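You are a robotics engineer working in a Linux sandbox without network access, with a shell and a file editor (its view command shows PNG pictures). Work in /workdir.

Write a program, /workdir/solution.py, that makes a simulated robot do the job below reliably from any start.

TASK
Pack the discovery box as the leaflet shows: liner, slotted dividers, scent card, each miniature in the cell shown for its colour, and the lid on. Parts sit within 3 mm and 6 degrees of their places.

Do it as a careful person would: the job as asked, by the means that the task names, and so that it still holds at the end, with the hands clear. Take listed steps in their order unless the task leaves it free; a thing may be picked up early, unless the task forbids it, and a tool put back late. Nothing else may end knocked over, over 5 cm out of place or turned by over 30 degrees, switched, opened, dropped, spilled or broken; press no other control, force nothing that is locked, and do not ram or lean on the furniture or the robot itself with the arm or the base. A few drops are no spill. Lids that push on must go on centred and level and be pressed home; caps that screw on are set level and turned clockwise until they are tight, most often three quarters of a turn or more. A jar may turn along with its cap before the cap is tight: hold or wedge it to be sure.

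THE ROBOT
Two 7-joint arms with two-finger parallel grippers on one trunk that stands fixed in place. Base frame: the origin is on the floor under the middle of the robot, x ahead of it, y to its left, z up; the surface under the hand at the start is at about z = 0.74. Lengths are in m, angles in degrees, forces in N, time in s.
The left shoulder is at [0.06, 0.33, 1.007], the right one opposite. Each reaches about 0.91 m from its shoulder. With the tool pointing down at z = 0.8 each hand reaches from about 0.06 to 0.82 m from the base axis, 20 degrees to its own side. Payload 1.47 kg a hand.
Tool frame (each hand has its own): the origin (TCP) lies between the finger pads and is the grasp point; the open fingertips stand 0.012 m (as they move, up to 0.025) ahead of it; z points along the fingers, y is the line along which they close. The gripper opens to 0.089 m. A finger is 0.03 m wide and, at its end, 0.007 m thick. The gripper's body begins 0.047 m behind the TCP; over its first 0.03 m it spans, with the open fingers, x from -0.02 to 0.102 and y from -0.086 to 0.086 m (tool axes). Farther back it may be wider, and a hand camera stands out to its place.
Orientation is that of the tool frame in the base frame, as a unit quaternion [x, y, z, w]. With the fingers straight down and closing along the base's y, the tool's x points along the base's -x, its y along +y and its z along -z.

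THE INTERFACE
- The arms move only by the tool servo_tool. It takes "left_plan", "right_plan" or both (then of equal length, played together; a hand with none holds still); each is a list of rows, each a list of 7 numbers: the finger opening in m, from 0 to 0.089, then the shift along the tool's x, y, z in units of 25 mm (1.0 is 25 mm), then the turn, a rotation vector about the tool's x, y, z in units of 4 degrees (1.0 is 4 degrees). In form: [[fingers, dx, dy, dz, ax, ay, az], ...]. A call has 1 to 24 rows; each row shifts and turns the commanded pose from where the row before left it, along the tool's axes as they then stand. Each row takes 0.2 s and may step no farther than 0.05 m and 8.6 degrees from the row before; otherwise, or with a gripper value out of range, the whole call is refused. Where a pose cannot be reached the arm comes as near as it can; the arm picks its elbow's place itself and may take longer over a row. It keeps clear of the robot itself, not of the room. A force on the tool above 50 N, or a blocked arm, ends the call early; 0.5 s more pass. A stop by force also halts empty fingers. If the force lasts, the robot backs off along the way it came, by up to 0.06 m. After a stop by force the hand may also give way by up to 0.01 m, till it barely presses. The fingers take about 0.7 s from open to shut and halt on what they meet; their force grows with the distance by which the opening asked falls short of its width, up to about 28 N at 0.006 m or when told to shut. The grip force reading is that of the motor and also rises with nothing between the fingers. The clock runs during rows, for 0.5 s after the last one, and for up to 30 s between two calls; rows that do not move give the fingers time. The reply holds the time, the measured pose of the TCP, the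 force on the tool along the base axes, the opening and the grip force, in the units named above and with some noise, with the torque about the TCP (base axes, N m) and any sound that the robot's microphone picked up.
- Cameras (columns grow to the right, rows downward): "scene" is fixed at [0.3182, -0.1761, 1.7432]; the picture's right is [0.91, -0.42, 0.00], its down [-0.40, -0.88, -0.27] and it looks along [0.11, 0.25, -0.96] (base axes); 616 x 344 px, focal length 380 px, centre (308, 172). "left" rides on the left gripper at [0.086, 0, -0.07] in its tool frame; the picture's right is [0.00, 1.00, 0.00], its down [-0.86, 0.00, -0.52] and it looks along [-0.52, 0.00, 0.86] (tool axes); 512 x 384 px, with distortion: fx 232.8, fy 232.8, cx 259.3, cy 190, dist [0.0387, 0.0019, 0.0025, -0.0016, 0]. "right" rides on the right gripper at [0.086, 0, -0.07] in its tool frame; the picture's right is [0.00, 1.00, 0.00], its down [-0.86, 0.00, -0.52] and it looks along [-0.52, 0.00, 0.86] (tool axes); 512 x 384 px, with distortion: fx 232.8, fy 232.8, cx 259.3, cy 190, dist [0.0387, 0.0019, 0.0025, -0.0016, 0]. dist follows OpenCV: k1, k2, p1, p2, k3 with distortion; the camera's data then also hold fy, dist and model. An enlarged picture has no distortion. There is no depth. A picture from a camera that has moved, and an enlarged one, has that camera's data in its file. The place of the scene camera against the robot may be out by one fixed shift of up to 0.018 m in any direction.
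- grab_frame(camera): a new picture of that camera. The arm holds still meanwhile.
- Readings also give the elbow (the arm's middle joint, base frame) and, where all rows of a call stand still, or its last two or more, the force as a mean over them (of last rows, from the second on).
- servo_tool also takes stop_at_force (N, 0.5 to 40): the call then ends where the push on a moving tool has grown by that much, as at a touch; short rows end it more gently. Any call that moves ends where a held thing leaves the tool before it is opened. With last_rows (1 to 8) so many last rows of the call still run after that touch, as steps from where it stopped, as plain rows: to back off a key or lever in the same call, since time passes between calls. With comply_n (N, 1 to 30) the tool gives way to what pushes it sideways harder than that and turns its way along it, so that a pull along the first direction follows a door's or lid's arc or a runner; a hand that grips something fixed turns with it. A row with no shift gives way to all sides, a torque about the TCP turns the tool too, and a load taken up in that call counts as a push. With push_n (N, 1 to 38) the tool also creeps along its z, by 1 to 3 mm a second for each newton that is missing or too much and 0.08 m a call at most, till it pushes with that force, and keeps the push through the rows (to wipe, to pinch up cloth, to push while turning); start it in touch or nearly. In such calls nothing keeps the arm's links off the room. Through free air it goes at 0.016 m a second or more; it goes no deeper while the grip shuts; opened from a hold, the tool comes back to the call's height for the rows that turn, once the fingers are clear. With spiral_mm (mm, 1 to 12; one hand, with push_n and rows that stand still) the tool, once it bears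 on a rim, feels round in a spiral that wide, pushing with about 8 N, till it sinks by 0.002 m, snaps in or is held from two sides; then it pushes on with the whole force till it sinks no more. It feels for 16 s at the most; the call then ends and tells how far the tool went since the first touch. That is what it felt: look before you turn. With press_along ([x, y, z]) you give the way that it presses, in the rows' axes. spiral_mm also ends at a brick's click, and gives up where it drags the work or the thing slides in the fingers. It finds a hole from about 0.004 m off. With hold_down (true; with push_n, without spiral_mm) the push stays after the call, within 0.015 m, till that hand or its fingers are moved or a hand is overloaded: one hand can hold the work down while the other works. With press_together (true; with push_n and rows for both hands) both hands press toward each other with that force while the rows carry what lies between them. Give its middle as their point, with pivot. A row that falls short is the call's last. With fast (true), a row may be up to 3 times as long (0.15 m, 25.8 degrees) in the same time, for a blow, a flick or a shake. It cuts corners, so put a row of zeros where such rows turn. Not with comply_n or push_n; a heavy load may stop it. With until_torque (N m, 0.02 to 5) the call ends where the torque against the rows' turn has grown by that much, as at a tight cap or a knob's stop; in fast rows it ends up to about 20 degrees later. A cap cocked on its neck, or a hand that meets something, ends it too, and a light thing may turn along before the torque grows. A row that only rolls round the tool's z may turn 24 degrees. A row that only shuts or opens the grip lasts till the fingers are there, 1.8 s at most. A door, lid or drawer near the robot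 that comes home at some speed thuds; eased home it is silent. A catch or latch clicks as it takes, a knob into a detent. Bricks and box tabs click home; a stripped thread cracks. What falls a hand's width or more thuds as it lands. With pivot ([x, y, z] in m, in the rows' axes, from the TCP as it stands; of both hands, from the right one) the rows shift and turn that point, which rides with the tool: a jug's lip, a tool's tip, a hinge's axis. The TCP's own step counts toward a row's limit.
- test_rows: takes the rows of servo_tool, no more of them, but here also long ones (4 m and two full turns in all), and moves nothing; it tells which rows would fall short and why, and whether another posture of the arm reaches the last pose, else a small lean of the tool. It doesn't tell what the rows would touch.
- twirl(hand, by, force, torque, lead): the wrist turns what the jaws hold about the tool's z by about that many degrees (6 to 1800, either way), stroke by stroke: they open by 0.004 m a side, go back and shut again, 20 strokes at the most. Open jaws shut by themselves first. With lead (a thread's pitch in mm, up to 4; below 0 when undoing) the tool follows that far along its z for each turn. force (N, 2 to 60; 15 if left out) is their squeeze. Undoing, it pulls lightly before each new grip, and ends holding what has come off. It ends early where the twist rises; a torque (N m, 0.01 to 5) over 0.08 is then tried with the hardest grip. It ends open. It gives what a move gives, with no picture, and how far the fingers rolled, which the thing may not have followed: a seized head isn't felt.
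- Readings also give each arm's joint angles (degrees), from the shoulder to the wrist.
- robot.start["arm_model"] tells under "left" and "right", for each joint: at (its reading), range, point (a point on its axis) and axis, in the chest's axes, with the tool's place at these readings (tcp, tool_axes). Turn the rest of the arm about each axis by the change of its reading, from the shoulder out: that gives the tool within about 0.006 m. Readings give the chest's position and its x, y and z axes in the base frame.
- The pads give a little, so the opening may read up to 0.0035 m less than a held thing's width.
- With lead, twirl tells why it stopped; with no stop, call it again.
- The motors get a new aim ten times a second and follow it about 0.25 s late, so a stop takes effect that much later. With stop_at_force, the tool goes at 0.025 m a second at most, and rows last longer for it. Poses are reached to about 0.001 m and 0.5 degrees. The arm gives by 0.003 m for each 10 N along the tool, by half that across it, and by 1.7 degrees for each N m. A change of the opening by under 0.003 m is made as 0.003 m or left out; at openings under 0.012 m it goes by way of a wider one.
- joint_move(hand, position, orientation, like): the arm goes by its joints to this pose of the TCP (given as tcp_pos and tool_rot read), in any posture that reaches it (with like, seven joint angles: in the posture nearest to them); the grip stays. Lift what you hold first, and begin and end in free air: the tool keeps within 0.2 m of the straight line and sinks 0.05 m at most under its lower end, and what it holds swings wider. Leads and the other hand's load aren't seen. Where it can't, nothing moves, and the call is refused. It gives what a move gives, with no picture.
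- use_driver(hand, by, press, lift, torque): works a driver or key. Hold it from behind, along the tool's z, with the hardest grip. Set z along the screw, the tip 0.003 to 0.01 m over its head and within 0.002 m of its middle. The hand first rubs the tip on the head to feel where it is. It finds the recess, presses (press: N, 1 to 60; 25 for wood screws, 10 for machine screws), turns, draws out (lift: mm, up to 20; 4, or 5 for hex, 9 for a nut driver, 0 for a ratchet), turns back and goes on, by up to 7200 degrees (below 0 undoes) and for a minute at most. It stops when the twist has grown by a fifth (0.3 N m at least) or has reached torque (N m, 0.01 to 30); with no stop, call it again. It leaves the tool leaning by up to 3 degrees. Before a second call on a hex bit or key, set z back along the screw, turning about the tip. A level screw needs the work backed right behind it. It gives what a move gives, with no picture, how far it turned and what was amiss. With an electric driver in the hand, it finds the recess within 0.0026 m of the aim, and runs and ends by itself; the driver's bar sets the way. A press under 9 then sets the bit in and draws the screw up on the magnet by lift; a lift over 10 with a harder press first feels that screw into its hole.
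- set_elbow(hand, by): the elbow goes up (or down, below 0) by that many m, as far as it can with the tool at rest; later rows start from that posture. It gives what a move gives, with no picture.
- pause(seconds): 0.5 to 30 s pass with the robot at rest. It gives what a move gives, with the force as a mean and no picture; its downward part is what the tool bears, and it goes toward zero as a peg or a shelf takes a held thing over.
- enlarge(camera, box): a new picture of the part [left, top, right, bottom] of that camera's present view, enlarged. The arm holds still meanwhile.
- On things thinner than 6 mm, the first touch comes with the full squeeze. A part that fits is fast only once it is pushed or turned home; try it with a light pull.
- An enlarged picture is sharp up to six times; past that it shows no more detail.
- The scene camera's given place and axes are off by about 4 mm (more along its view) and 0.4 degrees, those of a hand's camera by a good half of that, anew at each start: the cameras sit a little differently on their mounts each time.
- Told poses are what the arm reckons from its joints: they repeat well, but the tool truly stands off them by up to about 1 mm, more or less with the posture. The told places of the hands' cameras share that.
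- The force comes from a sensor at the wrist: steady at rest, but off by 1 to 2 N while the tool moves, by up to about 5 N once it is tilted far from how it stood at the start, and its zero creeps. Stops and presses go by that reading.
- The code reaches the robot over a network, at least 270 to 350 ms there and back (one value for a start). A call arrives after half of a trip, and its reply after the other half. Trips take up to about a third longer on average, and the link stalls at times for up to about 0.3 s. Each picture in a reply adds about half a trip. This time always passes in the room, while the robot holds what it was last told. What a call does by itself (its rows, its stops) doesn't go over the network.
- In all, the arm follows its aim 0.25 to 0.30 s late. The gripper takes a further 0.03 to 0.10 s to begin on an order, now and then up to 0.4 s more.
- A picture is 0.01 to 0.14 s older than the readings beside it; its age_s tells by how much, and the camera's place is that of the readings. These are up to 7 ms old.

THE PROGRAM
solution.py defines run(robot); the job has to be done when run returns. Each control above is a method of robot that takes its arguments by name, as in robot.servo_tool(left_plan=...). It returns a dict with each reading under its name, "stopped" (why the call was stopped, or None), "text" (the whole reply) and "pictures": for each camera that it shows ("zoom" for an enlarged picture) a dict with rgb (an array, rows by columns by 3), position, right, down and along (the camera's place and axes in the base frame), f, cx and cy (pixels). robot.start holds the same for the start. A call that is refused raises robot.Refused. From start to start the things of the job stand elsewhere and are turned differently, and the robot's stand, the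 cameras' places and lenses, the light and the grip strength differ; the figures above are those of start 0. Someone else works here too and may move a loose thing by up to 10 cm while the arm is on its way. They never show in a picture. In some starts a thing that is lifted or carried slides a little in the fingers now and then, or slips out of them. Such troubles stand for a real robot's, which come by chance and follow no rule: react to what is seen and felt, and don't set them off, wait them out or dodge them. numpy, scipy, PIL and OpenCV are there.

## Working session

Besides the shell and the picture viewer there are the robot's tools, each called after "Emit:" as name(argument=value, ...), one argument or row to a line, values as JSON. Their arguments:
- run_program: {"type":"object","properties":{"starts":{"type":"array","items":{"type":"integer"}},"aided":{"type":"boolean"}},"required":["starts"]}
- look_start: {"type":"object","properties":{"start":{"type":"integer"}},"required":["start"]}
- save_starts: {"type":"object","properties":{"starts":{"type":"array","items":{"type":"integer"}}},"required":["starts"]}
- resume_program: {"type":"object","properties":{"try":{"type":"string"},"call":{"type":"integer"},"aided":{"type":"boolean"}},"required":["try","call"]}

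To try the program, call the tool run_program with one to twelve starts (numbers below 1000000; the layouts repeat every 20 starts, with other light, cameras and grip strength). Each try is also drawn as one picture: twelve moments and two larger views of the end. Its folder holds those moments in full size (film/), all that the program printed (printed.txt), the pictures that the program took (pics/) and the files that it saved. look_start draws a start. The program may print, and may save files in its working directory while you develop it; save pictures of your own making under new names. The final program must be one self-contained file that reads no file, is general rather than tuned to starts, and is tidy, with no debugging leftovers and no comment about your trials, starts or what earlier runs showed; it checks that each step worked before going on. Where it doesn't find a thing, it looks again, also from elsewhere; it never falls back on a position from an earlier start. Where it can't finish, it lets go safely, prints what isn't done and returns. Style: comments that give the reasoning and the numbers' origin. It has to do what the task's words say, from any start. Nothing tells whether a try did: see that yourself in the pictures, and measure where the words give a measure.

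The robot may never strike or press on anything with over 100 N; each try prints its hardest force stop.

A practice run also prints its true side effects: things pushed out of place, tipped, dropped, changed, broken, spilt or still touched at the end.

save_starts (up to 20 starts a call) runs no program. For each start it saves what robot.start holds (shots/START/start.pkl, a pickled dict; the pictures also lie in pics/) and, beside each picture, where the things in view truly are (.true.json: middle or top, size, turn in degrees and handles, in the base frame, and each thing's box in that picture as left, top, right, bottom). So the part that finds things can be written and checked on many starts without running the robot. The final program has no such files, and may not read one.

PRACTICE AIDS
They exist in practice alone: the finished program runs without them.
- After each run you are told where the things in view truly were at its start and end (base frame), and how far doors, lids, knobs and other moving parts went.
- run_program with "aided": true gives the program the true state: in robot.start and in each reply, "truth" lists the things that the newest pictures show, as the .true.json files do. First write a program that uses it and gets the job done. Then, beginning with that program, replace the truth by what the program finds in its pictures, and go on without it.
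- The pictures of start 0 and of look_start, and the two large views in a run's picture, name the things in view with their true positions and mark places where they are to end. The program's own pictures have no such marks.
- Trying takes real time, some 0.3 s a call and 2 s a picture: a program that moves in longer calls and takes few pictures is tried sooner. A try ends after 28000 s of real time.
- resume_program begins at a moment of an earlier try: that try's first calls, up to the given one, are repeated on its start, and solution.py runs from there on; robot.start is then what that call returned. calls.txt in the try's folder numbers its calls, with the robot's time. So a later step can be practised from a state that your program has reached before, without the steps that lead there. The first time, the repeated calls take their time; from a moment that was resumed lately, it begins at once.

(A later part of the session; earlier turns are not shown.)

```bash
cd /workdir && cat src/d_arm.py src/dev_hooks.py
```

```text
# ---------------------------------------------------------------- the arms

OPEN = 88.8
CARRY = TABLE + 165  # the TCP's height in transit: a held part clears all on the table by 25
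REST_JOINTS = [-15, -40, 0, 136, 0, 84, -15]  # elbow up, hand down, all rolls near their middle


def hand_blocks(gap):
    """The gripper's body, its camera and its fingers in the tool frame, each with the numbers of
    points that stand for it."""
    inner, tip = gap / 2, finger_tip(gap)
    blocks = [(block((-35, 35), (-65, 65), (-160, -45)), (2, 6, 7)),
              (block((60, 112), (-22, 22), (-100, -63)), (3, 3, 2))]
    for s in (-1, 1):
        blocks += [(block((-15, 15), (s * inner, s * (inner + 7.5)), (tip - 30, tip)), (6, 2, 6)),
                   (block((-8, 8), (s * inner, s * (inner + 14)), (tip - 30, tip - 6)), (3, 2, 4))]
    return blocks


@cache
def hand_points(gap):
    return np.array([point for solid, counts in hand_blocks(gap)
                     for point in itertools.product(*map(np.linspace, *solid, counts))])


def hands_fit(A, gap_a, B, gap_b):
    """Whether two hands at these poses stay 8 clear of each other."""
    points = apply(inverse(A) @ B, hand_points(gap_b))
    return all(np.maximum(low - points, points - high).max(1).min() > 8
               for (low, high), _ in hand_blocks(gap_a))


class Arm:
    def __init__(self, robot, side):
        self.robot, self.side, self.reading = robot, side, robot.start
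        self.aim = self.pose  # the controller's commanded pose, from which rows count
        self.opening = OPEN
        self.load, self.load_width = None, 0.0
        self.mishaps = []  # tool poses that it did not get to
        self.lens = View(robot.start["pictures"][side])
        self.wood = self.lens.wood
        self.lens_distortion = robot.start["pictures"][side].get("dist", np.zeros(5))
        self.mount = inverse(self.pose) @ self.lens.told
        self.mount_error = np.eye(4)
        model = robot.start["arm_model"][side]
        joints = 1000 * np.array(model["point"])
        self.shoulder = joints[0] + 1000 * np.array(robot.start["chest position"])
        self.stretch = np.linalg.norm(joints[3] - joints[0]) + np.linalg.norm(joints[4] - joints[3])
        roll_axis, to_tcp = np.array(model["axis"][6]), 1000 * np.array(model["tcp"]) - joints[4]
        self.hand_length = abs(to_tcp @ roll_axis)
        self.wrist_offset = np.linalg.norm(np.cross(to_tcp, roll_axis))
        self.mirror = 1 if side == "left" else -1
        self.rest = tool_down((330, 400 * self.mirror, TABLE + 320), 180)

    # --- readings

    @property
    def pose(self):
        T = pose(1000 * np.array(self.reading[self.side + "_tcp_pos"]))
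        T[:3, :3] = Rotation.from_quat(self.reading[self.side + "_tool_rot"]).as_matrix()
        return T

    @property
    def gap(self):
        return 1000 * self.reading[self.side + "_finger_gap"]

    @property
    def joints(self):
        return self.reading[self.side + "_joint angles"]

    @property
    def force(self):
        return np.array(self.reading[self.side + "_contact_force"])

    def solids(self):
        """Pads, ribs and links of the fingers and the gripper's body, each 1 oversize."""
        inner, tip = self.gap / 2 - 0.5, finger_tip(self.gap) + 1
        blocks = [block((-32, 32), (-70, 70), (-160, -40))]
        for s in (-1, 1):
            blocks += [block((-16, 16), (s * inner, s * (inner + 8.5)), (-20, tip)),
                       block((-9, 9), (s * inner, s * (inner + 15)), (-20, tip - 5)),
                       block((-15, 15), (s * inner, s * (inner + 55)), (-47, tip - 40))]
        return [(self.pose, b) for b in blocks]

    # --- what the arm can reach

    def bearing(self, T):
        return np.degrees(np.arctan2(T[1, 3] - self.shoulder[1], T[0, 3] - self.shoulder[0]))

    def slack(self, T):
        """How far the arm is from fully stretched with the tool at T, or from folding up against
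        itself or the trunk; the latter bounds are those that test_rows gives."""
        wrist = T[:3, 3] - self.hand_length * T[:3, 2] - self.shoulder
        ahead = wrist @ T[:3, 2]
        aside = np.linalg.norm(wrist - ahead * T[:3, 2])
        return min(self.stretch - np.hypot(ahead, aside - self.wrist_offset),
                   np.hypot(*wrist[:2]) - 190 + 0.45 * min(wrist[2], 0), wrist[0] - 110, T[0, 3] - 210)

    def roll(self, T):
        """The last joint's angle at T with the elbow up: zero with the camera facing outward."""
        return self.mirror * wrap(yaw_of(T) - self.bearing(T) - 180)

    # --- moving

    def play(self, poses, opening=None, **options):
        """Run through the poses. Returns why the robot stopped early, or None."""
        self.opening = self.opening if opening is None else min(opening, OPEN)
        for first in range(0, len(poses), 24):
            rows, before = [], self.aim
            for T in poses[first:first + 24]:
                step = inverse(before) @ T
                rows.append([float(v) for v in (self.opening / 1000, *step[:3, 3] / 25,
                                                *turn_of(step) / 4)])
                before = T
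            self.reading = self.robot.servo_tool(**{self.side + "_plan": rows}, **options)
            self.aim = before
            if self.reading["stopped"]:
                self.aim = self.pose
            self.check_load()
            if self.reading["stopped"]:
                return self.reading["stopped"]
        return None

    def check_load(self):
        """A load that is lost between two calls shows only in the fingers having shut."""
        if self.load and (self.gap < max(self.load_width - 8, 0.5)
                          or "left the tool" in (self.reading["stopped"] or "")):
            thing = self.load
            self.let_go(None)
            raise Dropped(f"the {thing.name} slipped out of the fingers")

    def let_go(self, carrier):
        self.load.ride_on(carrier)
        self.load = None

    @property
    def twist(self):
        """The shoulder's and forearm's rolls wind up on servo moves; their limit is 175."""
        if self.joints[5] < 20:  # once the wrist is past straight, it may come back the wrong way
            return 175
        return max(abs(self.joints[0]), abs(self.joints[2]), 1.5 * abs(self.joints[4]))

    def untwist(self):
        """Go to the rest posture by the joints. If there is no way from here, there may be one
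        next time."""
        with contextlib.suppress(self.robot.Refused):
            self.reading = self.robot.joint_move(
                hand=self.side, position=list(self.rest[:3, 3] / 1000), like=REST_JOINTS,
                orientation=list(Rotation.from_matrix(self.rest[:3, :3]).as_quat()))
            self.aim = self.pose
            self.check_load()

    def follow_reading(self, share):
        """Correct the reckoned commanded pose by part of what the arm reports."""
        error = inverse(self.aim) @ self.pose
        self.aim = self.aim @ pose(share * error[:3, 3], share * turn_of(error))

    def settle(self):
        """The arm creeps on by up to 1 after a move has ended; wait for that."""
        self.reading = self.robot.pause(seconds=0.5)
        self.check_load()
        self.follow_reading(0.5)

    def path(self, start, goal, roll, speed):
        """Rows from start to goal that ease in and out, turning the way the last joint allows."""
        swing = wrap(self.bearing(goal) - self.bearing(start))
        turn = min((wrap(yaw_of(goal) - yaw_of(start)) + k for k in (-360, 0, 360)),
                   key=lambda d: abs(roll + self.mirror * (d - swing)) + 0.05 * abs(d))
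        turned = upright(yaw=turn) @ start
        lean = turn_of(inverse(turned) @ goal)
        shift = goal[:3, 3] - start[:3, 3]
        # Easing peaks at 1.5 times the mean step; a row may turn 8.6 degrees.
        count = int(max(np.linalg.norm(shift) / speed, (abs(turn) + np.linalg.norm(lean)) / 5.5)) + 2
        poses = []
        for t in np.arange(1, count + 1) / count:
            t = t * t * (3 - 2 * t)
            T = upright(yaw=t * turn) @ start @ pose(turn=t * lean)
            T[:3, 3] = start[:3, 3] + t * shift
            poses.append(T)
        return poses, roll + self.mirror * (turn - swing)

    def move(self, *goals, opening=None, speed=30.0):
        """Go through free air to each goal in turn."""
        poses, start, roll = [], self.aim, self.joints[6]
        for goal in goals:
            if max(difference(start, goal)) > 0.05 or not poses:
                more, roll = self.path(start, goal, roll, speed)
                poses, start = poses + more, goal
        stopped = self.play(poses, opening)
        off, turned = difference(self.pose, goals[-1])
        if stopped or off > 4 or turned > 2:
            self.aim = self.pose
            raise Short(f"the {self.side} hand did not arrive ({stopped or f'{off:.0f} mm short'})")
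        self.follow_reading(0.5)

    def feel_to(self, goal, force, step):
        """A straight move that ends at a touch. The stop comes 0.25 s late, so rows of `step` mm
        add about 4 N per mm. Returns how far short of the goal the hand ended."""
        start = self.aim
        count = max(1, int(np.ceil(difference(start, goal)[0] / step)))
        whole = inverse(start) @ goal
        poses = [start @ pose(t * whole[:3, 3], t * turn_of(whole))
                 for t in np.arange(1, count + 1) / count]
        stopped = self.play(poses, stop_at_force=force)
        short = (goal[:3, 3] - self.pose[:3, 3]) @ unit(goal[:3, 3] - start[:3, 3])
        return max(short, 0.01) if stopped else 0.0

    def grip(self, opening):
        self.play([self.aim], opening)

    # --- the hand's camera

    def looking_at(self, point, distance, yaw, lean):
        """The tool pose that has `point` a little above the middle of the picture, clear of the
        fingers: the camera looks 31 degrees off their direction, the point lies 27 off."""
        T = tool_down((0, 0, 0), yaw, lean)
        ray = np.array([-np.sin(np.radians(27)), 0, np.cos(np.radians(27))])
        T[:3, 3] = point - apply(T, self.mount[:3, 3] + distance * ray)
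        return T

    def picture(self, points=None):
        """A new picture, enlarged as far as it goes while it still holds the points."""
        height, width = self.lens.rgb.shape[:2]
        if points is not None:
            seen = apply(inverse(self.pose @ self.mount @ self.mount_error), points)
            flat = seen[:, :2] / np.maximum(seen[:, 2:], 1)
            radial = 1 + self.lens_distortion[0] * np.minimum(np.sum(flat ** 2, 1, keepdims=True), 2)
            pixels = np.clip(flat * radial * self.lens.focal + self.lens.centre, 0, (width, height))
            low, high = pixels.min(0), pixels.max(0)
            half = np.array([width, height]) / 2 * max(*(high - low) / (width, height), 1 / 6)
            middle = np.clip((low + high) / 2, half, (width, height) - half)
            if half[0] < 0.43 * width:
                box = [int(round(v)) for v in (*(middle - half), *(middle + half))]
                reply = self.robot.enlarge(camera=self.side, box=box)
                return View(reply["pictures"]["zoom"], self.mount_error, self.solids(), self.wood)
        picture = self.robot.grab_frame(camera=self.side)["pictures"][self.side]
        wood = wood_in(picture["rgb"])
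        self.wood = self.wood if wood is None else wood
        return View(picture, self.mount_error, self.solids(), self.wood)




# ======================= development hooks (not part of the final program)
import pickle, os, time as _time
_N=[0]; _LOG=[]
def _log(*a):
    with open('log.txt','a') as f: _print(*a,file=f)
_print=print
def print(*a,**k):
    _print(*a,**k); _log('>>',*a)
def overlay(view,shape,T,im=None):
    if im is None: im=view.rgb[:,:,::-1].copy()
    e=Edges(view,shape,T,1.5)
    if e.count:
        sc=max(0.5,2*e.pixel)
        off,found=e.nearest(sc)
        for u,o,f in zip(view.project(e.points),off,found):
            cv2.circle(im,tuple((u*16).astype(int).tolist()),12,(0,255,0) if f and abs(o)<0.6*sc else (255,0,255),-1,cv2.LINE_AA,4)
    return im
def fmt(T): return f'[{T[0,3]:.1f} {T[1,3]:.1f} {T[2,3]:.1f} yaw {yaw_of(T):.1f} tilt {min(tilt_of(T),180-tilt_of(T)):.1f}]' if T is not None else 'None'
def fmt6(D): return np.round(np.r_[D[:3,3],turn_of(D)],2).tolist()
_CALL=[0]; _DEPTH=[0]; _TRUTH=[None]
def _flush(): pass
def _save(kind,r,views,shape,guess,spread,pivot,note=''):
    _N[0]+=1; nm=type(shape).__name__; pv=guess if pivot is None else pivot
    if r.pose is None: return
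    _log(f'   {kind}{_N[0]:03d} {nm} m={r.matched:.2f} n={r.count:.0f} {fmt(r.pose)} d={fmt6(inverse(pv)@r.pose@inverse(guess)@pv)} {note}')
    os.makedirs('fits',exist_ok=True)
    if kind=='fallen': nm='Fallen'
    cv2.imwrite(f'fits/{_N[0]:03d}_{nm}.jpg',np.hstack([overlay(v,shape,r.pose) for v in views[-3:]]),[1,88])
    attrs={k:v for k,v in vars(shape).items() if k in('length','colour')}; attrs['n']=len(getattr(shape,'plates',[]))
    pickle.dump(dict(views=[dict(rgb=cv2.imencode('.jpg',v.rgb,[1,97,cv2.IMWRITE_JPEG_SAMPLING_FACTOR,cv2.IMWRITE_JPEG_SAMPLING_FACTOR_444])[1],focal=v.focal,centre=v.centre,told=v.told,pose=v.pose,solids=v.solids,wood=v.wood) for v in views],shape=type(shape).__name__,attrs=attrs,guess=guess,spread=spread,pivot=pivot,result=r.pose,matched=r.matched,truth=_TRUTH[0]),open(f'fits/{_N[0]:03d}_{nm}.pkl','wb'))
def _outer(f,after):
    def g(*a,**k):
        _DEPTH[0]+=1
        try: r=f(*a,**k)
        finally: _DEPTH[0]-=1
        if not _DEPTH[0]: after(r,*a,**k)
        return r
    return g
def _tr(shape):
    return [f"TRUE {t['centre']} yaw {t['yaw']} tilt {t['tilt']}" for t in (_TRUTH[0] or []) if t['name']==getattr(shape,'colour','')+' miniature']
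fit=_outer(fit,lambda r,views,shape,guess,spread,pivot=None,thorough=True:_save('fit',r,views,shape,guess,spread,pivot))
fit_turned=_outer(fit_turned,lambda r,views,shape,guesses,spread,pivot=None:_save('fit',r,views,shape,min(guesses,key=lambda g:difference(g,r.pose)[1]),spread,pivot))
fit_fallen=_outer(fit_fallen,lambda r,views,shape,point:_save('fallen',r,views,shape,pose(point),None,None,f'mid {apply(r.pose,(0,0,28)).round(0)} axis {r.pose[:3,2].round(2)} {_tr(shape)}'))
fit_mount=_outer(fit_mount,lambda r,views,shape,guess:_log(f'   mount {len(views)}',(fmt6(r[0])[:3],fmt(r[1])) if r else None))
def _loose(r,space,shape,seeds):
    _save('loose',r,space.views,shape,r.pose,None,None,f'merit {r.merit:.2f} mid {apply(r.pose,shape.extent.mean(0)).round(0)} slots {slots_show(space.views,shape,r.pose) if shape.slotted else 0:.2f}')
fit_loose=_outer(fit_loose,_loose)
_feel=Arm.feel_to
def feel_to(self,goal,force,step):
    f0=self.force; q0=np.array(self.reading[self.side+'_torque']); z0=self.aim[2,3]; r=_feel(self,goal,force,step)
    _log(f'   feel {self.side[0]} {z0:.0f}>{goal[2,3]:.0f} short={r:.1f} err={np.round(self.pose[:3,3]-goal[:3,3],1).tolist()} dF={np.round(self.force-f0,1).tolist()} dQ={np.round((np.array(self.reading[self.side+'_torque'])-q0)@self.pose[:3,:3],2).tolist()} gap={self.gap:.1f} c{_CALL[0]}')
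    return r
Arm.feel_to=feel_to
_spot=TableMap.spot
def spot(self,shape,allowed,turns):
    _flush(); T,s=_spot(self,shape,allowed,turns); _log(f'   spot {type(shape).__name__} {getattr(shape,"colour","")} {s:.2f} {fmt(T)}'); return T,s
TableMap.spot=spot
def _trace(name):
    f=getattr(Packer,name)
    def g(self,*a,**k):
        _flush()
        _log(name,*[x.name if isinstance(x,Thing) else x.side if isinstance(x,Arm) else '' for x in a],f'c{_CALL[0]}',*[f'j={[round(j) for j in x.joints]} {fmt(x.pose)}' for x in a if isinstance(x,Arm)])
        try: return f(self,*a,**k)
        finally: _flush()
    setattr(Packer,name,g)
for _n in _TRACE if '_TRACE' in globals() else ('overview','locate','locate_miniature','locate_fallen','examine_fallen','hand_over','examine','calibrate','read_leaflet','pick','set_down','put_aside','pack','press','line_up','check_cells','pack_level'):
    if hasattr(Packer,_n): _trace(_n)
_plan=Packer.plan
def plan(self,thing,seat):
    t=_time.process_time(); a,g,p=_plan(self,thing,seat)
    _log(f'   plan {a.side} span {thing.shape.span(g)} tool {fmt(thing.pose@g)} effort {self.effort(a,thing,thing.pose,g):.1f} place {fmt(p)} {_time.process_time()-t:.0f}s'); return a,g,p
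Packer.plan=plan
_blobs=Packer.blobs
def blobs(self,*a):
    r=_blobs(self,*a); _log('   blobs',np.round(r[:4]).tolist()); return r
Packer.blobs=blobs
class _Spy:
    def __init__(s,r): s._r=r; s.start=r.start; s.Refused=r.Refused
    def __getattr__(s,n):
        f=getattr(s._r,n)
        def g(**k):
            r=f(**k); _CALL[0]+=1
            if r.get('truth'): _TRUTH[0]=r['truth']
            if r.get('stopped') and 'as much as was asked' not in r['stopped']: _log(f'   STOP c{_CALL[0]}',r['stopped'][:200],r['left_tcp_pos'],r['right_tcp_pos'],r['left_finger_gap'],r['right_finger_gap'])
            if n=='joint_move': _log('   joint_move',r[k['hand']+'_joint angles'],r[k['hand']+'_tcp_pos'],f'c{_CALL[0]}')
            for l in r.get('text','').split('\n'):
                if 'sound' in l or 'heard' in l or 'microphone' in l: _log(f'   SOUND c{_CALL[0]}',l[:120])
            return r
        return g
_run=run
def run(robot):
    t0=_time.time()
    try: _run(_Spy(robot))
    except Exception:
        import traceback; print(traceback.format_exc()[-900:])
    finally: _flush(); _log(f'real {_time.time()-t0:.0f}s cpu {_time.process_time():.0f}s')


_cap=cap_shows
def cap_shows(views,colour,T):
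    r=_cap(views,colour,T)
    if r>0.25: _log(f'   cap {colour} {r:.2f}')
    return r
```

```bash
cd /workdir && sed -n 1,430p src/e_job.py
```

```text
# ---------------------------------------------------------------- the bench: what is where

def cheapest(options):
    """Of tuples that begin with a cost, the one with the lowest."""
    return min(options, key=lambda option: option[0], default=(np.inf,))


def insist(step, *arguments):
    """Try a step up to three times."""
    for _ in range(2):
        try:
            return step(*arguments)
        except Lost:
            raise
        except Trouble as trouble:
            print(f"Trouble: {trouble}.")
    return step(*arguments)


class Bench:
    """The things on the table, and moving the arms among them."""

    def __init__(self, robot):
        self.arms = self.left, self.right = Arm(robot, "left"), Arm(robot, "right")
        self.leaflet, self.lid = Thing("leaflet", Leaflet()), Thing("lid", Lid())
        self.box, self.liner = Thing("box", Box()), Thing("liner", Liner())
        self.plates = []
        self.rack = Thing("rack", Rack(self.plates))
        self.plates += [Thing(name, shape, upright(0, y, z), self.rack) for name, shape, y, z in (
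            ("first black divider", BLACK_DIVIDER, -60, 12),
            ("second black divider", BLACK_DIVIDER, -30, 12),
            ("first yellow divider", YELLOW_DIVIDER, 0, 12),
            ("second yellow divider", YELLOW_DIVIDER, 30, 12), ("scent card", CARD, 60, 4))]
        self.slots = {plate: plate.local for plate in self.plates}
        self.miniatures = {c: Thing(c + " miniature", Miniature(c)) for c in SCENTS}
        # In this order they are spotted: what is found first rules out its place for the rest.
        self.things = [self.leaflet, self.lid, self.box, self.rack, self.liner,
                       *self.miniatures.values(), *self.plates]
        self.base = self.box  # what the next part is set into or onto
        self.table = self.bare = None

    def around(self, thing):
        """The other things whose places are known and that no hand holds."""
        return [other for other in self.things
                if other is not thing and other.known and other.carrier not in self.arms]

    def on_table(self, points):
        return (self.table.inset(points) > 8) & (self.leaflet.inset(points) < 0)

    def strain(self, arm, T):
        """How awkward a tool pose is: about 0.1 if easy, infinite if it cannot be done."""
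        lean = 180 - tilt_of(T)
        slack = min(arm.slack(T), arm.slack(raised(T, max(CARRY - T[2, 3], 0))))
        if slack < 6 or lean > 100 or abs(arm.roll(T)) > 150 or (room := self.leaflet_room(T)) < 4:
            return np.inf
        # What stands beyond our table is unknown, so a low hand should not hang over its edge.
        hand = apply(T, hand_points(OPEN))
        overhang = -self.table.inset(hand[hand[:, 2] < TABLE + 140]).min(initial=0)
        across = max(-arm.mirror * T[1, 3], 0)
        mishaps = sum(is_near(T, old, 25, 20) for old in arm.mishaps)
        return ((arm.roll(T) / 130) ** 4 + 8 / slack + overhang / 30 + across / 300
                + max(18 - room, 0) / 2 + 6 * mishaps)

    def effort(self, arm, thing, T, grip):
        """The strain of gripping a thing at T, and more the nearer the hand comes to all else."""
        tool = T @ grip
        hand = apply(tool, hand_points(thing.shape.span(grip) + 8))
        if 180 - tilt_of(tool) > 62 or hand[:, 2].min() < TABLE + 2:
            return np.inf
        cost = self.strain(arm, tool)
        if cost < np.inf and thing.carrier is not self.rack:
            room = min(other.distance(hand) for other in self.around(thing))
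            cost += np.interp(room, (-10, 0, 3, 10), (40, 6, 1, 0))
        return cost

    def leaflet_room(self, T):
        """How far the hand stays from the leaflet's board and what props it up."""
        x, y, z = apply(inverse(self.leaflet.pose @ Leaflet.board) @ T, hand_points(OPEN)).T
        return np.maximum.reduce([abs(x) - 210, -y, z - 300]).min()

    def go(self, arm, goal, opening=None):
        """Take an arm somewhere over the table, with the other one out of its way. An arm that
        has wound itself up to a joint's limit gets there from its rest posture."""
        for other in self.arms:
            if other is not arm or (arm.twist > 150 and not arm.load):
                self.park(other)
        try:
            self.travel(arm, goal, opening)
        except Short:
            self.park(arm, force=True)
            arm.mishaps.append(goal)
            self.travel(arm, goal, opening)
            arm.mishaps.pop()

    def travel(self, arm, goal, opening=None):
        """Rise to carrying height, cross over and come down; if the leaflet is in the way, cross
        by way of a point nearer to the robot."""
        up, over = (raised(T, max(CARRY - T[2, 3], 0)) for T in (arm.aim, goal))
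        route = [up, over, goal]
        if self.table and min(map(self.leaflet_room, arm.path(up, over, arm.joints[6], 30)[0])) < 15:
            nearer = up.copy()
            nearer[:3, 3] = (self.leaflet.pose[0, 3] - 200, (up[1, 3] + over[1, 3]) / 2, CARRY + 40)
            route.insert(1, nearer)
        arm.move(*route, opening=opening)

    def park(self, arm, force=False):
        if difference(arm.aim, arm.rest)[0] > 10:
            try:
                self.travel(arm, arm.rest)
            except Short:
                if arm.pose[2, 3] < CARRY - 10:  # too low for a move by the joints
                    raise
                force = True
            force = force or arm.twist > 90
        if force:
            arm.untwist()


class Lookout(Bench):
    """Finding things with the hands' cameras."""

    def picture(self, arm, points=None):
        view = arm.picture(points)
        view.solids += arm.load.solids() if arm.load else []
        return view

    def overview(self, shift=0.0):
        """Views that cover the whole table, taken with the free hands."""
        views = []
        for arm in self.arms:
            if not arm.load:
                m = arm.mirror
                for x, y, lean in ((380, 270, 20), (630, 250, 30), (460 + 40 * m, 0, 30 + 5 * m)):
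                    self.go(arm, tool_down((x - shift, y * m, TABLE + 330), 180, lean), OPEN)
                    views.append(arm.picture())
        return views

    def survey(self, shift=0.0):
        """Spot all that stands on the table before the work begins."""
        chart = TableMap(self.overview(shift), *WORKPLACE)
        # The table is the rectangle round all wide stretches of wood.
        wood, mat = (ndimage.binary_opening(chart.layer(colour, 0) > 0.7, np.ones((21, 21)))
                     for colour in ("wood", "mat"))
        middle, size, yaw = cv2.minAreaRect(chart.points[wood][:, :2].astype(np.float32))
        self.table = Thing("table", Shape(), upright(*middle, TABLE, yaw))
        self.table.shape.extent = block(*(np.array([-0.5, 0.5]) * s for s in (*size, 0)))
        loose = [thing for thing in self.things if thing.carrier is None]
        for i, thing in enumerate(loose):
            self.spot(thing, chart, loose[:i], thing.shape.turns)
        # What is not wood, mat or the place of a part is someone else's thing: keep 45 from it.
        ours = (chart.layer("wood", 0) + chart.layer("mat", 0) * ndimage.binary_dilation(mat, iterations=25)) > 0.6
        for thing in self.around(self.leaflet):
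            ours |= thing.inset(chart.points) > -30
        ours = ndimage.binary_closing(ours, iterations=2)
        self.bare = chart.points[ndimage.distance_transform_edt(ours) * chart.cell > 45][::23]
        return [thing.name for thing in loose if not thing.known]

    def spot(self, thing, chart, others, turns):
        """Update a thing's pose from its colour pattern, away from the others' places."""
        allowed = self.table.inset(chart.points) > (60 if thing is self.leaflet else 5)
        for other in others:
            if other is not thing and other.known and other.carrier is None:
                allowed &= other.inset(chart.points) < -8
        T, score = chart.spot(thing.shape, allowed, turns)
        if score < 0.3:
            return False
        thing.pose = raised(T, 1 + (Box.floor if self.box.carrier is thing else 0))
        return True

    def spot_near(self, thing, view, radius, turns):
        middle, reach = thing.pose[:2, 3], radius + np.abs(thing.shape.extent[:, 0]).max() + 40
        before = thing.pose
        if self.spot(thing, TableMap([view], middle - reach, middle + reach), self.things[:5], turns) \
                and np.linalg.norm(thing.pose[:2, 3] - middle) < radius:
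            return True
        thing.pose = before
        return False

    def viewpoints(self, point, arm, distance, leans=(0, 55)):
        """Tool poses for looking at a point, as (strain, pose). Upright or leaning by 55, the
        camera looks down at 27 degrees off the vertical."""
        found = []
        for yaw, lean in itertools.product(range(0, 360, 30), leans):
            T = arm.looking_at(point, distance + 0.8 * lean, yaw, lean)
            found.append((self.strain(arm, T) + lean / 100, T))
        return [option for option in found if option[0] < np.inf]

    def look_round(self, point, distance, radius, count):
        """Views of a point from several sides, by the free hand that gets round it best."""
        def ease(arm):
            return sum(1 / (1 + cost) for cost, _ in self.viewpoints(point, arm, distance))
        arm = max((arm for arm in self.arms if not arm.load), key=ease)
        views, options = [], self.viewpoints(point, arm, distance)

        def likeness_of_ray(T):
            return max((unit(apply(T, arm.mount[:3, 3]) - point) @ unit(view.eye - point)
                        for view in views), default=0)
        while options and len(views) < count:
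            _, index = cheapest((cost + 12 * likeness_of_ray(T) + difference(T, arm.aim)[1] / 300, i)
                                for i, (cost, T) in enumerate(options))
            with contextlib.suppress(Short):  # another side will do
                self.go(arm, options.pop(index)[1], OPEN)
                views.append(arm.picture(point + corners_of(np.zeros((2, 3)), radius)))
        return views

    def measure(self, thing, arm):
        """Fit a thing from where the hand is. Returns the view, or None if it isn't there."""
        shape, before = thing.shape, thing.pose
        view = self.picture(arm, thing.corners(25))
        turns = shape.turns if shape.symmetry == 4 else yaw_of(before) + np.arange(-8, 9, 2)
        self.spot_near(thing, view, 25, turns)  # glare may hide its colour; then start from before
        best = fit_turned([view], shape, [thing.pose @ upright(yaw=turn) for turn in shape.guesses],
                          shape.spread)
        thing.pose = best.pose if best.merit > 0.6 else before
        return view if best.merit > 0.6 else None

    def look_at(self, thing, arms, distance, tried=()):
        """Take the first arm that can to an easy, untried viewpoint. Returns the arm, or None."""
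        cost, *choice = cheapest(
            (cost + rank + sum(difference(T, old)[1] < 45 for old in tried), arm, T)
            for rank, arm in enumerate(arms) if not arm.load
            for cost, T in self.viewpoints(thing.middle, arm, distance))
        if cost == np.inf:
            return None
        self.go(*choice, OPEN)
        return choice[0]

    def locate(self, thing, arms):
        """Measure a large thing from close by. If it is not where it was, look round there from
        higher up, and then over the whole table. Returns the close view."""
        tried = []
        for attempt in range(5):
            arm = self.look_at(thing, arms, 250, tried)
            if arm:
                tried.append(arm.aim)
                view = self.measure(thing, arm)
                if view:
                    return view
                print(f"The {thing.name} is not where it was; looking for it.")
                self.look_at(thing, [arm], 380)
                if attempt != 2 and self.spot_near(thing, self.picture(arm), 150, thing.shape.turns):
                    continue
            chart = TableMap(self.overview(20 * attempt), *WORKPLACE)
            self.spot(thing, chart, self.things[:5], thing.shape.turns)
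        raise Lost(f"the {thing.name} was not found")

    def locate_in_rack(self, plate, arms):
        """A plate has 3 of play along its slot and leans a little, so it gets a fit of its own."""
        plate.local = self.slots[plate]
        view = self.locate(self.rack, arms)
        view.solids += [(self.rack.pose, Rack.extent)]
        view.solids += [solid for other in self.plates if other is not plate
                        and other.carrier is self.rack for solid in other.solids()]
        result = fit([view], plate.shape, plate.pose, (1.5, 0.5, 0.2, 1.5, 0.2, 0.7),
                     plate.pose @ upright(z=12))
        if result.matched < 0.6:
            plate.ride_on(None)
            raise Trouble(f"the {plate.name} is not in its slot")
        plate.pose = result.pose

    def locate_fallen(self, thing, seat):
        """Seek a plate, the liner or the lid in any attitude: where it fell, then round there,
        then all over the table. A clear fit ends the search; else the best one counts."""
        shape, fell, best = thing.shape, thing.middle, Fit(None)
        seeds = [self.base.pose @ seat @ upright(yaw=turn) for turn in (0, 180)]
        if thing in self.slots:
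            seeds.append(self.rack.pose @ self.slots[thing])
        for attempt in range(3):
            points = [fell]
            if attempt:
                views = self.look_round(fell, 320, 300, 3) if attempt == 1 else self.overview()
                region = (fell, 220, 4) if attempt == 1 else (self.table.middle, 550, 6)
                found = ColourSpace(views, *region, self.around(thing), self.on_table).search(shape, 60)
                points = [apply(T, shape.extent.mean(0)) for T in found[:3]]
            for point in points:
                best = max(best, self.examine_fallen(thing, point, seeds), key=lambda result: result.merit)
                if best.merit > 0.74 - 0.05 * attempt:
                    thing.pose = best.pose
                    return
        raise Lost(f"the {thing.name} was not found")

    def examine_fallen(self, thing, point, seeds):
        """Look at a place from three sides and fit the thing there. If it lies off the middle of
        the views, look again."""
        shape = thing.shape
        for _ in range(2):
            views = self.look_round(point, 220, 90, 3)
            if len(views) < 3:
                return Fit(None)
            result = fit_loose(ColourSpace(views, point, 110, 2.5, self.around(thing), self.on_table),
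                               shape, seeds)
            before, point = point, apply(result.pose, shape.extent.mean(0))
            if result.merit < 0.6 or np.linalg.norm((point - before)[:2]) < 40:
                break
        if shape.slotted and slots_show(views, shape, result.pose) < 0:
            result.pose = result.pose @ shape.upside_down
        return result

    def locate_miniature(self, thing, arms):
        """One view is enough for a miniature that still stands where it stood. Any other is
        sought by its colour, first nearby and then all over the table, in any attitude."""
        if thing.settled:
            arm = self.look_at(thing, arms, 200)
            if arm and self.measure(thing, arm):
                return
            print(f"The {thing.name} is not as it was; looking for it.")
        middle, examined, best = thing.middle, [], Fit(None)
        for attempt in range(3):
            if attempt == 0:
                views, region = self.look_round(middle, 320, 300, 3), (middle[:2] - 190, middle[:2] + 190)
            else:
                views, region = self.overview(40 * attempt - 40), WORKPLACE
            enough = 0.56 - 0.08 * attempt  # a label in the shade looks like wood and matches less
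            for point in self.blobs(thing, views, region)[:3]:
                if best.merit < enough and sum(np.linalg.norm(point - old) < 20 for old in examined) < 2:
                    examined.append(point)
                    best = max(best, self.examine(thing, point), key=lambda result: result.merit)
            if best.merit >= enough:
                thing.pose = best.pose
                thing.settled = tilt_of(thing.pose) < 5 and self.box.inset(thing.middle) < 0
                return
        raise Lost(f"the {thing.name} was not found")

    def blobs(self, thing, views, region):
        """Where a miniature may be by its colour, the likeliest places first. Other parts and
        the leaflet's drawings have such colours too."""
        axes = [np.arange(low, high, 3.0)
                for low, high in zip((*region[0], TABLE), (*region[1], TABLE + 95))]
        points = np.stack(np.meshgrid(*axes, indexing="ij"), -1)
        score = colour_blobs(views, thing.shape.colour, points) if views else 0 * points[..., 0]
        peaks = (score == ndimage.maximum_filter(score, 15)) & (score > 0.03)
        merit = score[peaks] * np.exp(-np.linalg.norm(points[peaks] - thing.middle, axis=1) / 300)
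        return [point for point in points[peaks][np.argsort(-merit)]
                if self.table.inset(point) > 0 and self.leaflet.inset(point) < 10
                and all(other.distance(point, other.shape.solids) > 8 for other in self.around(thing))]

    def examine(self, thing, point):
        """Look at a place from three sides and fit the miniature there, if it is there. In a
        cell too little of it shows for a fit, but the cell tells its pose."""
        views, colour = self.look_round(point, 210, 55, 3), thing.shape.colour
        if len(views) < 3:
            return Fit(None)
        for cell in CELLS if self.base is self.liner else ():
            if cap_shows(views, colour, self.liner.pose @ upright(*cell)) > 0.7:
                return Fit(self.liner.pose @ upright(*cell), 1, 100)
        result = fit_fallen(views, thing.shape, point)
        return result if cap_shows(views, colour, result.pose) > 0.5 else Fit(None)

    def calibrate(self, arm):
        """A hand's camera sits up to 6 mm off its told place. Views of one thing from several
        sides, upright and leaning, only agree once that is allowed for."""
        def ease(thing):  # the box's rounded, glossy rim is the hardest to measure
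            return (sum(cost < 1 for cost, _ in self.viewpoints(thing.middle, arm, 250))
                    - 8 * (thing is self.box))
        for thing in sorted((self.liner, self.lid, self.box), key=ease, reverse=True):
            views, used = [self.locate(thing, [arm])], [arm.aim]
            for lean in (0, 0, 55, 55):
                cost, *view = cheapest((60 * cost - min(difference(T, old)[1] for old in used), T)
                                       for cost, T in self.viewpoints(thing.middle, arm, 250, [lean]))
                if cost < 30:
                    self.go(arm, *view)
                    used += view
                    views.append(self.picture(arm, thing.corners(12)))
            result = fit_mount(views, thing.shape, thing.pose)
            if result:
                arm.mount_error, thing.pose = result
                return
        raise Trouble(f"the {arm.side} camera could not be calibrated")

    def read_leaflet(self):
        """The colours of the nine cells, row by row from the card, out of the drawing "from above"."""
        shape = self.leaflet.shape
        for yaw, lean in ((0, 75), (15, 68), (-15, 68), (0, 55)):
            middle = apply(self.leaflet.pose, shape.drawn(0, 0))
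            heading = yaw_of(self.leaflet.pose) - 90 + yaw
            arm = min(self.arms, key=lambda a: self.strain(a, a.looking_at(middle, 300, heading, lean)))
            self.go(arm, arm.looking_at(middle, 300, heading, lean))
            view = arm.picture(middle + corners_of(np.zeros((2, 3)), 45))
            frame = fit([view], shape, self.leaflet.pose, (4, 4, 1, 0.3, 0.3, 1),
                        upright(*middle, yaw_of(self.leaflet.pose)))
            # Each dot is a cap 14 wide; the paper beside the drawing is the reference for white.
            spots = [[shape.drawn(x + dx, y - Liner.offset + dy) for dx in (-2, 2) for dy in (-2, 2)]
                     for x, y in CELLS]
            paper = [[shape.drawn(x, y) for x in (-75, 75) for y in (-30, 30)]]
            rgb = np.median(view.sample(view.smooth, apply(frame.pose, spots + paper)), 1)
            hsv = cv2.cvtColor((1.2 * rgb[None, :9] / rgb[9]).astype(np.float32), cv2.COLOR_RGB2HSV)
            match = np.array([likeness(hsv[0], colour) for colour in SCENTS]).T
            cells, colours = optimize.linear_sum_assignment(-match)
            if frame.matched > 0.7 and np.sort(match[cells, colours])[1] > 0.5:
                self.leaflet.pose = frame.pose
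                return [SCENTS[k] for k in colours]
        raise Trouble("the leaflet could not be read")

    def view_of_load(self, arm):
        """A picture of as much of the load as the fingers leave to be seen."""
        corners = apply(arm.load.local, corners_of(arm.load.shape.extent, 6))
        return arm.picture(apply(arm.pose, [*corners[corners[:, 0] > -30], (0, 0, 10)]))

    def measure_held(self, arm, view, doubtful):
        """Fit the load, which may have slid or turned between the pads. Where it does not stand
        out from what lies behind it, a second picture with another background settles it."""
        thing, tool, view.solids = arm.load, arm.pose, arm.solids()
        guess, pads = thing.pose, tool @ pose((0, 0, finger_tip(arm.gap) - 6))
        spread = np.array([1.2, 0.6, 1.2, 0.3, 1.2, 2.5 if thing.shape.symmetry == 4 else 0.4])
        best = fit([view], thing.shape, guess, spread, pads)
        if best.matched < 0.88 or doubtful:
            arm.move(min((upright(x, y, 10) @ arm.aim for x in (-85, 85) for y in (-85, 85)),
                         key=lambda T: self.strain(arm, T)))
            second = self.view_of_load(arm)
            second.pose, second.solids = view.pose, view.solids  # the load rides with the camera
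            best, wider = (fit([view, second], thing.shape, guess, spread * scale, pads)
                           for scale in (1, (3, 1, 3, 1, 4, 2)))
            best = wider if wider.matched > best.matched + 0.1 else best
        if best.matched > 0.55:
            thing.local = inverse(tool) @ best.pose
        if best.matched <= 0.55 or not thing.shape.suits(inverse(thing.local)):
            raise Trouble(f"the {thing.name} does not sit in the fingers as it should")

    def measure_base(self, arm):
        """Fit the box or liner from where the hand is. Returns the view, or None if it has gone."""
        view = self.picture(arm, self.base.corners(6))
        view.solids += [solid for thing in self.things if thing.carrier is self.base
                        for solid in thing.solids()]
        result = fit([view], self.base.shape, self.base.pose, (1.5, 1.5, 0.7, 0.5, 0.5, 0.8))
        if result.matched > 0.6:
            self.base.pose = result.pose
            return view
        return None
```

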